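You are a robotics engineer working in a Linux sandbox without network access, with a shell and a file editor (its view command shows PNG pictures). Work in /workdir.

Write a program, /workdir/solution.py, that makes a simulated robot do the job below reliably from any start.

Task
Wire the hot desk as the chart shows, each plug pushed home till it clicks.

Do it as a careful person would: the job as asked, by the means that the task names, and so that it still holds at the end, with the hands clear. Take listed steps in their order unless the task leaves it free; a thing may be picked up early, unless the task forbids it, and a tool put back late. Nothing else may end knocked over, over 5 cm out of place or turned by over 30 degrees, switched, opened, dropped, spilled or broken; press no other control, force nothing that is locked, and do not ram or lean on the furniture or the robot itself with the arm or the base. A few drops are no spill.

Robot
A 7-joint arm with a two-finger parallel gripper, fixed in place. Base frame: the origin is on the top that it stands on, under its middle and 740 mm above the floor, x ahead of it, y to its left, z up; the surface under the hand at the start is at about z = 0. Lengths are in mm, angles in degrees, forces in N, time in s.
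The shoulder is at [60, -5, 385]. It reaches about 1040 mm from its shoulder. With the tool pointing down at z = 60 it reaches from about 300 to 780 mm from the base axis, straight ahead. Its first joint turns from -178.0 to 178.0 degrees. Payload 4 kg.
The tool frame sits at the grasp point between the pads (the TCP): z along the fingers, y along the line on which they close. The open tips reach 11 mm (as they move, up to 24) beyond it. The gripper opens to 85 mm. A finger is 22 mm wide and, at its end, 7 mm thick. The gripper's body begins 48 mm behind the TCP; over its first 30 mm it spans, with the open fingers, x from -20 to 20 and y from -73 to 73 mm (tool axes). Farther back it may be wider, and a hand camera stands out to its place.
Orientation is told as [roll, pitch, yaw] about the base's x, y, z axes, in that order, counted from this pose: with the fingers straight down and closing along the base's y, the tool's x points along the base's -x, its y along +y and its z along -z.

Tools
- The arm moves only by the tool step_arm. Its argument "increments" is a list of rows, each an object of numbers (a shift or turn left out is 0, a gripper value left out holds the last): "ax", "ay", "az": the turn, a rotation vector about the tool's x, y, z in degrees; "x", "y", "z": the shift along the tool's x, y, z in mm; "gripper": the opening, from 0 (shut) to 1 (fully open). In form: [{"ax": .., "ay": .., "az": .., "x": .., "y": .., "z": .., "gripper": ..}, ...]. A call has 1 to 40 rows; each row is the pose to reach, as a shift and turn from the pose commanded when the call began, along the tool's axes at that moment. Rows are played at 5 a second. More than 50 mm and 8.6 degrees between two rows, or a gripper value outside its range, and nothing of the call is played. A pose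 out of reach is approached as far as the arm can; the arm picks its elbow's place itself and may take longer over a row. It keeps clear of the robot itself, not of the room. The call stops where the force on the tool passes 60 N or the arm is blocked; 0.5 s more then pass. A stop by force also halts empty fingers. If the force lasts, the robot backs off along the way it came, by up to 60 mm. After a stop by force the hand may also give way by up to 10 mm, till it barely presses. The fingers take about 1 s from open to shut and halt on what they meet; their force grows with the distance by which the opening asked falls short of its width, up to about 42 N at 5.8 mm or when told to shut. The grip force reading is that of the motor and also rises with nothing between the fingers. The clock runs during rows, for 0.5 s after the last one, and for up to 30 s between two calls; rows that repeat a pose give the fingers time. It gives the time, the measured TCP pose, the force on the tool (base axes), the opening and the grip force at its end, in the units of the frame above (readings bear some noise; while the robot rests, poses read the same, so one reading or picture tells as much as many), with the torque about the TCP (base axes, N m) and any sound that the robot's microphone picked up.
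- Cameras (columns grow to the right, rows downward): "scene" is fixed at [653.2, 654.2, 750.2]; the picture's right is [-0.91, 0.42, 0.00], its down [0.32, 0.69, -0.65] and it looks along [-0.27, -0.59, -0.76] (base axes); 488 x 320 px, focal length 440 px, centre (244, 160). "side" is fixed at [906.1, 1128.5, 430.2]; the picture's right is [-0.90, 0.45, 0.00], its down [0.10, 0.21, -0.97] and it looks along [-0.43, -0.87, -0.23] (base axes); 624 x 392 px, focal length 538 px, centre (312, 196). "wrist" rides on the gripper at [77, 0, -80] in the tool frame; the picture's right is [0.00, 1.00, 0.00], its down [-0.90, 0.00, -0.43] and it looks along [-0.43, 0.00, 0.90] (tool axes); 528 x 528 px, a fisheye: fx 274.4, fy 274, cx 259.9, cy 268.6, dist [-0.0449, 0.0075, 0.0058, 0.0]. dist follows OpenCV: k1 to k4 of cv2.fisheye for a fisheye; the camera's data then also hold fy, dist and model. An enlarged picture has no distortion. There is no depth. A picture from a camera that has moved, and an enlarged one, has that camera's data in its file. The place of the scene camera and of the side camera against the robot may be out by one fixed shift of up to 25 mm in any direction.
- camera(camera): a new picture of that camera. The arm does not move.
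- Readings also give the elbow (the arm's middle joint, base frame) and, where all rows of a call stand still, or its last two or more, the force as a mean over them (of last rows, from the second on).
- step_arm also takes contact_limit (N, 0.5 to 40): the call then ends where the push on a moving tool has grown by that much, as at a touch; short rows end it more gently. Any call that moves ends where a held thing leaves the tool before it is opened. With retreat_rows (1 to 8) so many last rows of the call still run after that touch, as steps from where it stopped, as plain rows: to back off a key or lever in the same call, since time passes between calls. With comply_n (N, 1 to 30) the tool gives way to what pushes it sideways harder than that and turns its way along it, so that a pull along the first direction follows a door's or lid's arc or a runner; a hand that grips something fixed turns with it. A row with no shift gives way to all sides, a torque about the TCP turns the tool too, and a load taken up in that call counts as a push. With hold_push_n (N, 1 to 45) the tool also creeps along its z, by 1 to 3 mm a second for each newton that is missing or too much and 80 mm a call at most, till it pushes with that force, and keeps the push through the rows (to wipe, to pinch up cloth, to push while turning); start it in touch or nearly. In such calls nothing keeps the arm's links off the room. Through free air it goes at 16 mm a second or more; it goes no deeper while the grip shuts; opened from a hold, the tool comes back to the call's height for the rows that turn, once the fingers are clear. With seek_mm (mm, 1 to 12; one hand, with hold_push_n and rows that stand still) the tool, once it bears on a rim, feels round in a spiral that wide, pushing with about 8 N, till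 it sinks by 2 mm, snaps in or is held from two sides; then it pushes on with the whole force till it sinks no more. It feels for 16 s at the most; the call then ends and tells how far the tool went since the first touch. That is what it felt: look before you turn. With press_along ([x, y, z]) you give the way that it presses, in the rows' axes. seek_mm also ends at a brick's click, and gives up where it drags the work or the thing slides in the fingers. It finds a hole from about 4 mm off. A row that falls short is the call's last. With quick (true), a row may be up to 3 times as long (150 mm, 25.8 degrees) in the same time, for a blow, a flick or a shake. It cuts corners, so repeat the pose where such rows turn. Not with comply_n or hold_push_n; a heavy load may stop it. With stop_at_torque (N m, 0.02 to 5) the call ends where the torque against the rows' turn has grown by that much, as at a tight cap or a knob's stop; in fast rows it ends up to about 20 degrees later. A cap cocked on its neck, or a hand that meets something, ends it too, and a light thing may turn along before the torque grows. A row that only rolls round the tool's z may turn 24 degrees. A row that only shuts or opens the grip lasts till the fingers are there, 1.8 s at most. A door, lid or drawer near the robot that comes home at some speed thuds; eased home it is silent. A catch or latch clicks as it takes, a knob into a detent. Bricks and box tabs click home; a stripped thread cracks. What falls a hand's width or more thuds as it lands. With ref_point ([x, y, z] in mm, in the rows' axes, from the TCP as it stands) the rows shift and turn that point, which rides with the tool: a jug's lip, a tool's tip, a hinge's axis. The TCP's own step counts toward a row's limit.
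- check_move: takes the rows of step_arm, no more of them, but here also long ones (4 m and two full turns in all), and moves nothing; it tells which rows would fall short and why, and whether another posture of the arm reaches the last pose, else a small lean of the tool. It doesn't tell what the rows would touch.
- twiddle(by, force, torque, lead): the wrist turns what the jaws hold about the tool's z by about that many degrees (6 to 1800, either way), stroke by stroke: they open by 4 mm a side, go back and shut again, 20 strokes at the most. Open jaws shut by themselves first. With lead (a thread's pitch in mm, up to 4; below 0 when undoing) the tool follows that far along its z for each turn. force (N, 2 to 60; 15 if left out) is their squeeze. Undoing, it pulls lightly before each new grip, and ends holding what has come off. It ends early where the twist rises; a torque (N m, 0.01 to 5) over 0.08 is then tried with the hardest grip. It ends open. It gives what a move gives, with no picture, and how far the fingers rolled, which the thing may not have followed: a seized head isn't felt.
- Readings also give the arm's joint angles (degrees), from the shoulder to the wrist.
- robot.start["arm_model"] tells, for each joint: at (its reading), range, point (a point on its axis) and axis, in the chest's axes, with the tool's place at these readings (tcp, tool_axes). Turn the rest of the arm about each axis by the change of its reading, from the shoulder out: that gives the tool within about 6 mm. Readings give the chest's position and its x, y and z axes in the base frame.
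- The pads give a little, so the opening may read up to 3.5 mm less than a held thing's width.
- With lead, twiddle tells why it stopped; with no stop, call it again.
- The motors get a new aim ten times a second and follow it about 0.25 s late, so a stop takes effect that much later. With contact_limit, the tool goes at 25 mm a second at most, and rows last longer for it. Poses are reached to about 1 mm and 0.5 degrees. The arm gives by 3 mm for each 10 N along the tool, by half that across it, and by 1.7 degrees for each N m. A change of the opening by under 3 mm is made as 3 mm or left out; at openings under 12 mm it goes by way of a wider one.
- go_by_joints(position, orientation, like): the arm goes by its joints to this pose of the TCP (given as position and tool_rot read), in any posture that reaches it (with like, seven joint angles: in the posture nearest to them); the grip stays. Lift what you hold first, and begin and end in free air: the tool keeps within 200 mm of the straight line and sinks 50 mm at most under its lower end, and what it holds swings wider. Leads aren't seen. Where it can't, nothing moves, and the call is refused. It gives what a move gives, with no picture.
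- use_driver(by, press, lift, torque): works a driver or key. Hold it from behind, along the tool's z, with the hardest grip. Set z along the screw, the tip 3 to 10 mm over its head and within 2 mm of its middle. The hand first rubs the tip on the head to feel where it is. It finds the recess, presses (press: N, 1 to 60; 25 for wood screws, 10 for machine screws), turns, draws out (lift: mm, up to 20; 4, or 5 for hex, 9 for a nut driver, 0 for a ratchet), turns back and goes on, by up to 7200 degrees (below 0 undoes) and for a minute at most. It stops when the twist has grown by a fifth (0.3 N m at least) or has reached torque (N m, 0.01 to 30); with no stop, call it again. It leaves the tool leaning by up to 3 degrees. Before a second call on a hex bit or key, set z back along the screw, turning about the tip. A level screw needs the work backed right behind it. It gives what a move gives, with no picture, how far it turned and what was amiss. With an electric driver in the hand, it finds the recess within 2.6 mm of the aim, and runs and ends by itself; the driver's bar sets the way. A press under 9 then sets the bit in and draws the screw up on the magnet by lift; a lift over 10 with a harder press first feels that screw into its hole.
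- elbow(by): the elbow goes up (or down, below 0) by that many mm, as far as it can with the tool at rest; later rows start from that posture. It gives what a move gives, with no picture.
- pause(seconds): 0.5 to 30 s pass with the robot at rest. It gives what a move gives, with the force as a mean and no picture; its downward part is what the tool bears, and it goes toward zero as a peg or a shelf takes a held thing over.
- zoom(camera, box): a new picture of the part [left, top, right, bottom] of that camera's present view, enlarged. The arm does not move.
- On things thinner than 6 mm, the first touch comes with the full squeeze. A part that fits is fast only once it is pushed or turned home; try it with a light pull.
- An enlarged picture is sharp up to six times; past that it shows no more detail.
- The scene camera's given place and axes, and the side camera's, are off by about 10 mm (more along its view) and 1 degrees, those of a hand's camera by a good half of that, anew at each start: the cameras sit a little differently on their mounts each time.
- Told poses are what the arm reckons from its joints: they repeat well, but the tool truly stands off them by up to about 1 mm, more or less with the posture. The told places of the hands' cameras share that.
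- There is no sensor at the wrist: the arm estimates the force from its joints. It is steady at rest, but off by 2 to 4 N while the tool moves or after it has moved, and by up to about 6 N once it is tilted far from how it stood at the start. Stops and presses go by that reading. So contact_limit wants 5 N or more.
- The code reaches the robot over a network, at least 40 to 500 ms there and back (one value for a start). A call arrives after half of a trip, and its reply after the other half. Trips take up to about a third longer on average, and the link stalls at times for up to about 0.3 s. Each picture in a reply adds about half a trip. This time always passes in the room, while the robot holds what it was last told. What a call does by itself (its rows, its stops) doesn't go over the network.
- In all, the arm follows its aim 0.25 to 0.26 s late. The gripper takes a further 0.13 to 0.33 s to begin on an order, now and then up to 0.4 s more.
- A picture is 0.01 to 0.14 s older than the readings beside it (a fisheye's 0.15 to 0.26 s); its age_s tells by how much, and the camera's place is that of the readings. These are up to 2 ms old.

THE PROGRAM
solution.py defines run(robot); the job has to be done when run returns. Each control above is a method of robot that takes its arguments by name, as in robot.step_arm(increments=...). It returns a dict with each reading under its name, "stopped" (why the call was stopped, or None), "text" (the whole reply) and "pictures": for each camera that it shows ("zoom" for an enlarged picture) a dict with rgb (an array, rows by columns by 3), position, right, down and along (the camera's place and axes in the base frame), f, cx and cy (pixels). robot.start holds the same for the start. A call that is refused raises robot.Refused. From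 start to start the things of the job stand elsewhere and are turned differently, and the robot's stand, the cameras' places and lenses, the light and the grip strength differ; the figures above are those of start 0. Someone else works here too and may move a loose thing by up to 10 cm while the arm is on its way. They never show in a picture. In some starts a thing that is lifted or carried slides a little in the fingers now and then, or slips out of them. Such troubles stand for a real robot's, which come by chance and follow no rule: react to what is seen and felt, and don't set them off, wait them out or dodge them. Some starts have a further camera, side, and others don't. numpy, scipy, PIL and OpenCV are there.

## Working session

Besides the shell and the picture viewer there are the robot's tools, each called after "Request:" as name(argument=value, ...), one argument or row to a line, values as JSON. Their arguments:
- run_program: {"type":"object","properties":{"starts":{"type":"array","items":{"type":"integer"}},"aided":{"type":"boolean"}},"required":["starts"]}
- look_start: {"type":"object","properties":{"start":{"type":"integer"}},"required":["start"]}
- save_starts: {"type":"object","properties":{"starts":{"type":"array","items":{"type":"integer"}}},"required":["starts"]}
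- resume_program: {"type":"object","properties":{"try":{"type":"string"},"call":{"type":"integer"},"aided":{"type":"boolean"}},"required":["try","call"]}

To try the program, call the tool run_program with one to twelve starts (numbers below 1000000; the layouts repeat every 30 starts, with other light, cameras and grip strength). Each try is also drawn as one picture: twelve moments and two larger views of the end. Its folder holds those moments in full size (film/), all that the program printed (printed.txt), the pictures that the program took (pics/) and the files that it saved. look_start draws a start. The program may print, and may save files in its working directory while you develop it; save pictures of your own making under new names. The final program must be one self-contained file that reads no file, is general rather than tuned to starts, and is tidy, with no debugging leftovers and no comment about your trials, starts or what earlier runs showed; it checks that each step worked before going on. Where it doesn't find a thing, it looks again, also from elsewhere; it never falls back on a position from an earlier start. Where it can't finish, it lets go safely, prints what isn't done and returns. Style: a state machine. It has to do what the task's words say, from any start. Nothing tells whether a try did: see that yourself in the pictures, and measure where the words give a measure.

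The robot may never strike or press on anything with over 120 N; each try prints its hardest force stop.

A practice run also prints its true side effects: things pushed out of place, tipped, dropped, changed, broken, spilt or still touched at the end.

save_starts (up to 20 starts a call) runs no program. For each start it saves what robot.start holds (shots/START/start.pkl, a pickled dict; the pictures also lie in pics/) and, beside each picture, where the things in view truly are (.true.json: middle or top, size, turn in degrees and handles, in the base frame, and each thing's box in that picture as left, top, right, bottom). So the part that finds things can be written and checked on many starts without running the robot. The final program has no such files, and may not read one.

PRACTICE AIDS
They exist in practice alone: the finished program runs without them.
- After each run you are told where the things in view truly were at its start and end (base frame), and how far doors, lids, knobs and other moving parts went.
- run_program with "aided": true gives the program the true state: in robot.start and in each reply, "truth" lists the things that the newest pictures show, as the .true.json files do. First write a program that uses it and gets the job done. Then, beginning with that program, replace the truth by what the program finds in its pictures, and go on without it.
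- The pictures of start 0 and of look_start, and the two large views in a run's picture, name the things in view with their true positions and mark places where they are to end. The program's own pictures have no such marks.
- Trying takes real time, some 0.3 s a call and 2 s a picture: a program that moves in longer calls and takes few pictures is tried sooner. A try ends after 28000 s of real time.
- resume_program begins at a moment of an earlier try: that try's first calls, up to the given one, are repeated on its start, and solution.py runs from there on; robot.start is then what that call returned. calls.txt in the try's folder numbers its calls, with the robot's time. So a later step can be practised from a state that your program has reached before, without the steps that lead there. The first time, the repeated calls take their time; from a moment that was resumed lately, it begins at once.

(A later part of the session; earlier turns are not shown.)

```bash
cd /workdir && sed -n 215,400p src/f_desk.py; cat src/dev_log.py
```

```text
    def better_places(self, plug):
        """A few places on the desk from which the plug could be taken to its socket.

        Those come first that will do even if the cord springs back.
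        """
        bend, headings = self.bend(plug), []
        spring = 10 if self.anchor(plug.colour) is None else np.copysign(15 + abs(bend) / 2, bend)
        goals = self.places(plug, (0, -30, -60, 180, 210, 240))
        for sways, count in (((0, spring, -spring), 30), ((0, spring), 30), ((0,), None)):
            for goal in goals[:count]:
                heading = round(bearing(goal.poses[0][:3, 0]))
                if headings.count(heading) < 2 and all(self.is_good_place(plug, goal, sway)
                                                       for sway in sways):
                    headings.append(heading)
                    yield goal

    def lane_ends(self, colour):
        """Places for a plug that leave room for the whole lead behind it; the freest first.

        The plug is laid far from the lead's sockets when the lead is to be begun from there.
        """
        middle = np.mean([PORTS[socket].along for socket in CHART[colour]])

        def drawback(end):
            (x, heading), y = end
            return (sum(self.clutter_at(colour, x - back * level(heading)[0], y, heading)
                        for back in (0, 340, 370)) + abs(y - LANES[1]) / 4000
                    + (self.hoists[colour] % 2) * ((x > 300) == (middle > 300)))

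        ends = product(((500, 0), (110, 180), (440, 0), (170, 180)), LANES)
        return [self.place(x, y, heading) for (x, heading), y in sorted(ends, key=drawback)]

    def ends(self, goal, kind, hold):
        """The poses of a goal that suit a grip, best first."""
        to_tool = inverse(hold)
        if goal.socket:
            return sorted(goal.poses, key=lambda T: (T @ to_tool)[:3, 0] @ -self.front)[:5]
        upright = max((rolled(goal.poses[0], roll) for roll in range(0, 360, 10)),
                      key=lambda T: place_in(T @ to_tool, (20, 0, -100))[2])
        ends = []
        for dip in (0, 25, 50):
            axes = turn(dip * np.cross(UP, upright[:3, 0])) @ upright[:3, :3]
            T = resting(pose(upright[:3, 3], axes), kind)
            fingers = place_in(T @ to_tool, hand_balls(kind.body[1] + RELEASE)[:, :3])[:, 2].min()
            ends.append(shifted(T, (3 - min(fingers - 1, 0)) * UP))
        return ends

    # ---- how to take it there

    def grasps(self, plug, any_way):
        """The best few ways to take a plug, each with the tool's way down to it."""
        least = 1.5 - 2.5 * any_way if plug.socket else 1.5 + 4 * count_near(plug.pose, self.bumps)

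        def way_in(grasp):
            before = plug.approach(grasp.tool)
            if self.room.hand_clearance([before, grasp.tool], grasp.opening, False).min() > least:
                for entry in ways_out(before, CORD_HEIGHT):
                    poses = chain([entry, before])
                    if (self.room.hand_clearance(poses, grasp.opening).min() > 1.5
                            and joint_path(poses + [grasp.tool], self.room)[1] is not None):
                        return poses
            return None

        grasps = (standing_grasps(plug.pose, plug.kind) if plug.socket
                  else lying_grasps(plug.pose, plug.kind, plug.space, any_way))
        return list(islice(((grasp, way) for grasp in grasps if (way := way_in(grasp))), 14))

    def carry_plan(self, plug, hold, goal, lead_in, joints=None):
        """A way for a held plug to a goal: (its end pose, cost, lead-in, postures), or None."""
        opening = np.abs(hold[1, :3]) @ plug.kind.body + RELEASE
        anchor = self.anchor(plug.colour)
        for end in self.ends(goal, plug.kind, hold):
            way = plan_carry(self.room, lead_in, hold, opening, end, anchor, joints)
            if way:
                return (end, *way)
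        return None

    def make_plan(self, plug, goals, any_way=False):
        """Choose a grasp and a goal for a plug: a Plan, or None."""
        grasps = self.grasps(plug, any_way)
        for goal in goals if grasps else ():
            options = []
            for grasp, way_in in grasps:
                lead_in = way_in + chain([grasp.tool, plug.lifted(grasp.tool)])
                way = self.carry_plan(plug, held_pose(plug.pose, grasp.tool), goal, lead_in)
                if way:
                    options.append((way[1], Plan(grasp, way[2][:len(way_in)], goal)))
                if len(options) > (3 if plug.socket else 0):
                    break
            if options:
                return min(options, key=lambda option: option[0])[1]
        return None

    def direct_plan(self, plug):
        return self.make_plan(plug, self.goals(plug))

    def detour_plan(self, plug):
        return self.make_plan(plug, self.better_places(plug), any_way=True)

    def aside_plan(self, plug):
        return self.make_plan(plug, self.places(plug, (0, 180))[:20])

    def hoist_plan(self, plug):
        for grasp, way_in in self.grasps(plug, any_way=True):
            lead_in = way_in + chain([grasp.tool, plug.lifted(grasp.tool)])
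            path = joint_path(lead_in, self.room)[1]
            if path is not None:
                return Plan(grasp, path[:len(way_in)], None)
        return None

    def handles(self, colour):
        """The plugs by which a lead could be hoisted; its cord will do if no socket holds it."""
        plugs = [plug for plug in self.home.values() if plug.colour == colour]
        plugs = plugs or [plug for plug in [*self.standing.values(), *self.loose]
                          if plug.colour == colour]
        if self.missing(colour) == 2:
            plugs += self.cord_stretches(colour)[:6]
        return sorted(plugs, key=lambda plug: self.tries_at(plug.pose) + 2 * (plug.kind is CORD))

    def cord_stretches(self, colour):
        """Stretches of a lead's cord that lie on the desk; those most in the open come first."""
        stretches = []
        for score, column, row, heading in spot_cord(self.maps[colour]):
            x, y = DESK_ALONG[column], DESK_ACROSS[row]
            score += min(-y, 120) / 200 - 5 * self.clutter_at(colour, x, y, heading)
            T = self.row @ pose((x, y, CORD.body[2] / 2), turn([0, 0, heading]))
            stretches.append((score, Plug(colour, T, kind=CORD)))
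        return [plug for _, plug in sorted(stretches, key=lambda stretch: -stretch[0])]

    def blockers(self, colour):
        """The plugs that fill every socket in which this lead could have its grip changed."""
        if (not self.awkward_sockets(colour) or self.parking_sockets(colour)
                or any(plug.kind == kind_of(colour) for plug in self.standing.values())):
            return []
        return [plug for socket, plug in self.home.items()
                if plug.kind == kind_of(colour) and self.within_reach(socket)]

    def difficulty(self, plug):
        """A lead that is half in is finished first; the others go from the sockets outwards.

        A lead waits while it would fill or overarch the sockets that another could use for a
        change of grip.  One that had to be laid out anew is begun from its other end.
        """
        colour, ends = plug.colour, self.open_sockets(plug.colour)
        score = 0.7 * self.tries_at(plug.pose)
        if plug.socket:
            return score - 9
        score += 6 * plug.clutter
        if len(ends) == 2:
            score -= np.mean([self.in_row(other.pose)[1, 3] for other in self.lying(colour)]) / 20
            score += 10 * any(set(ends) & set(sockets) or all(is_under(colour, s) for s in sockets)
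                              for sockets in self.wanted(colour))
            drawback = min(self.drawback(plug, s) for s in self.awkward_sockets(colour)[:1] or ends)
            score += 1 + (3 - drawback if self.hoists[colour] % 2 else drawback)
        return score

    def drag_way(self, plug):
        """How to drag a lying plug: (postures to above it, tool's pose on it, shift), or None.

        It is drawn away from the devices, or rolled off its narrow side, or drawn to the middle.
        """
        here = plug.pose[:3, 3] * (1, 1, 0)
        if self.in_row(plug.pose)[1, 3] > -90:
            pull = 35 * self.front
        elif upright_face(plug.pose)[1]:
            pull = 25 * level(bearing(plug.pose[:3, 0]) + 90 * (-1) ** len(self.tries))
        else:
            pull = 35 * unit(place_in(self.row, (300, -150, 0)) - here)
        leans = [turn(lean * self.row[:3, 0]) @ -UP for lean in (0, 12, 25)]
        leans += [unit(k * unit(here) - UP) for k in (0.5, 0.9)]
        for out, down, heading in product((-3, 0, 4, 8), leans, (0, 180, 30, -30, 90, -90)):
            across = np.cross(down, level(bearing(self.front) + heading))
            tool = frame(here + out * self.front + 11 * UP, np.cross(across, down), down)
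            lowest_edge = (FINGER_HALF, 7) * np.clip(-4 * tool[2, :2], -1, 1)
            tool = tool @ pose((*-lowest_edge, -FINGER_TIP))
            poses = chain([shifted(tool, 130 * UP), shifted(tool, 20 * UP)])
            stroke = chain([tool, shifted(tool, pull)])
            if not plug.socket and self.room.hand_clearance(poses + stroke, 0.0).min() > 2:
                path = joint_path(poses + stroke, self.room)[1]
                if path is not None:
                    return path[:len(poses)], tool, pull
        return None




import pickle, time
np.set_printoptions(precision=2, suppress=True, linewidth=200)
_n = [0]
def dump(tag, views, colour, *poses):
    _n[0] += 1
    pickle.dump((tag, [v.__dict__ for v in views], colour, poses), open(f'd{_n[0]:03d}_{tag}.pkl', 'wb'))
_out = open('log.txt', 'w')
_calls = [0]
def log(*a):
    print(f'[{time.process_time():.0f} c{_calls[0]}]', *a, file=_out, flush=True)
_print = print
def print(*a, **k):
    if 'file' in k: return _print(*a, **k)
    _print(*a, **k); _print(f'!! c{_calls[0]}', *a, file=_out, flush=True)
_truth = [[]]
class Spy:
    def __init__(s, robot): s._r = robot; s.start = robot.start; s.Refused = robot.Refused
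    def __getattr__(s, name):
        def call(**k):
            _calls[0] += 1
            r = getattr(s._r, name)(**k)
            if name == 'zoom': _truth[0] = r.get('truth') or []
            if r.get('heard') and 'snap' not in str(r['heard']): log('   heard', r['heard'], name)
            if r.get('stopped') and (name != 'step_arm' or not ('contact_limit' in k or 'seek_mm' in k) or 'passed its limit' in str(r['stopped']) or 'left the tool' in str(r['stopped'])): log('   stopped', name, str(r['stopped'])[:110], r.get('force'))
            return r
        return call
def true_hold(T, colour):
    k = kind_of(colour); c = place_in(T, ((k.nose[0] - 10) / 2, 0, 0))
    ts = [t for t in _truth[0] if t['name'] == colour + ' plug']
    if not ts: return ''
    t = min(ts, key=lambda t: np.linalg.norm(c - t['centre']))
    return f"TRUE {((np.array(t['centre']) - c) @ T[:3, :3]).round(1)} tilt {t['tilt']} exp {np.degrees(np.arccos(-T[2, 0])):.0f}"
import traceback
def trace(e):
    if not isinstance(e, Setback): log(''.join(traceback.format_exception(e))[-900:])
def plain(p): return dict(p.__dict__, kind=None)
def snapshot(job, state):
    log('>', state.__name__)
    if state.__name__ in ('survey', 'verify') and job.desk:
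        d = job.desk
        arm = {k: v for k, v in job.arm.__dict__.items() if k not in ('robot', 'room', 'wide')}
        pickle.dump((state.__name__, job.row, job.picks, job.heeded, d.tries, [plain(p) for p in d.home.values()], [plain(p) for p in d.standing.values()], arm, job.arm.wide.__dict__), open(f's{_calls[0]}.pkl', 'wb'))
RESUME = None
def tweak(job): pass
def run(robot):
    if not RESUME:
        return Job(Spy(robot)).run()
    name, row, picks, heeded, tries, home, standing, a, wide = pickle.load(open(RESUME, 'rb'))
    _calls[0] = int(RESUME.split('/s')[-1][:-4])
    spy = Spy(robot)
    w = View.__new__(View); w.__dict__.update(wide)
    class Stub: start = {'pictures': {'wrist': dict(rgb=w.rgb, right=[1, 0, 0], down=[0, 1, 0], along=[0, 0, 1], position=[0, 0, 0], f=1, cx=0, cy=0)}, 'position': [0, 0, 0], 'tool_rot': [0, 0, 0], 'joint angles': [0] * 7, 'gripper_width': 0, 'force': [0, 0, 0], 'stopped': None}
    job = Job(Stub); job.arm.__dict__.update(a); job.arm.wide = w; job.arm.robot = spy
    job.row, job.picks, job.heeded = row, picks, heeded
    job.room.furnish(row); job.desk = Desk(job.room, row); job.desk.tries = tries
    for p in home: job.desk.fill(p['socket'], p['colour'], p['pose'])
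    for p in standing: job.desk.standing[p['socket']] = Plug(p['colour'], p['pose'], p['socket'])
    job.find_devices = getattr(job, name)
    tweak(job)
    job.run()
```

```bash
cd /workdir && md5sum solution.py runs/051_start420/solution.py runs/053_start449/solution.py && rm -f final_v30.py && for p in "left the tool" "shifted far" "does not click" "come loose"; do echo "$p: $(grep -l "$p" runs/05[123]_start*/printed.txt | wc -l) tries"; done; grep -L "All plugs are home" runs/05[123]_start*/printed.txt
```

```text
00eeff052e8bef046cb0def8acbc68c4  solution.py
00eeff052e8bef046cb0def8acbc68c4  runs/051_start420/solution.py
00eeff052e8bef046cb0def8acbc68c4  runs/053_start449/solution.py
left the tool: 3 tries
shifted far: 6 tries
does not click: 6 tries
come loose: 8 tries
runs/053_start447/printed.txt
```

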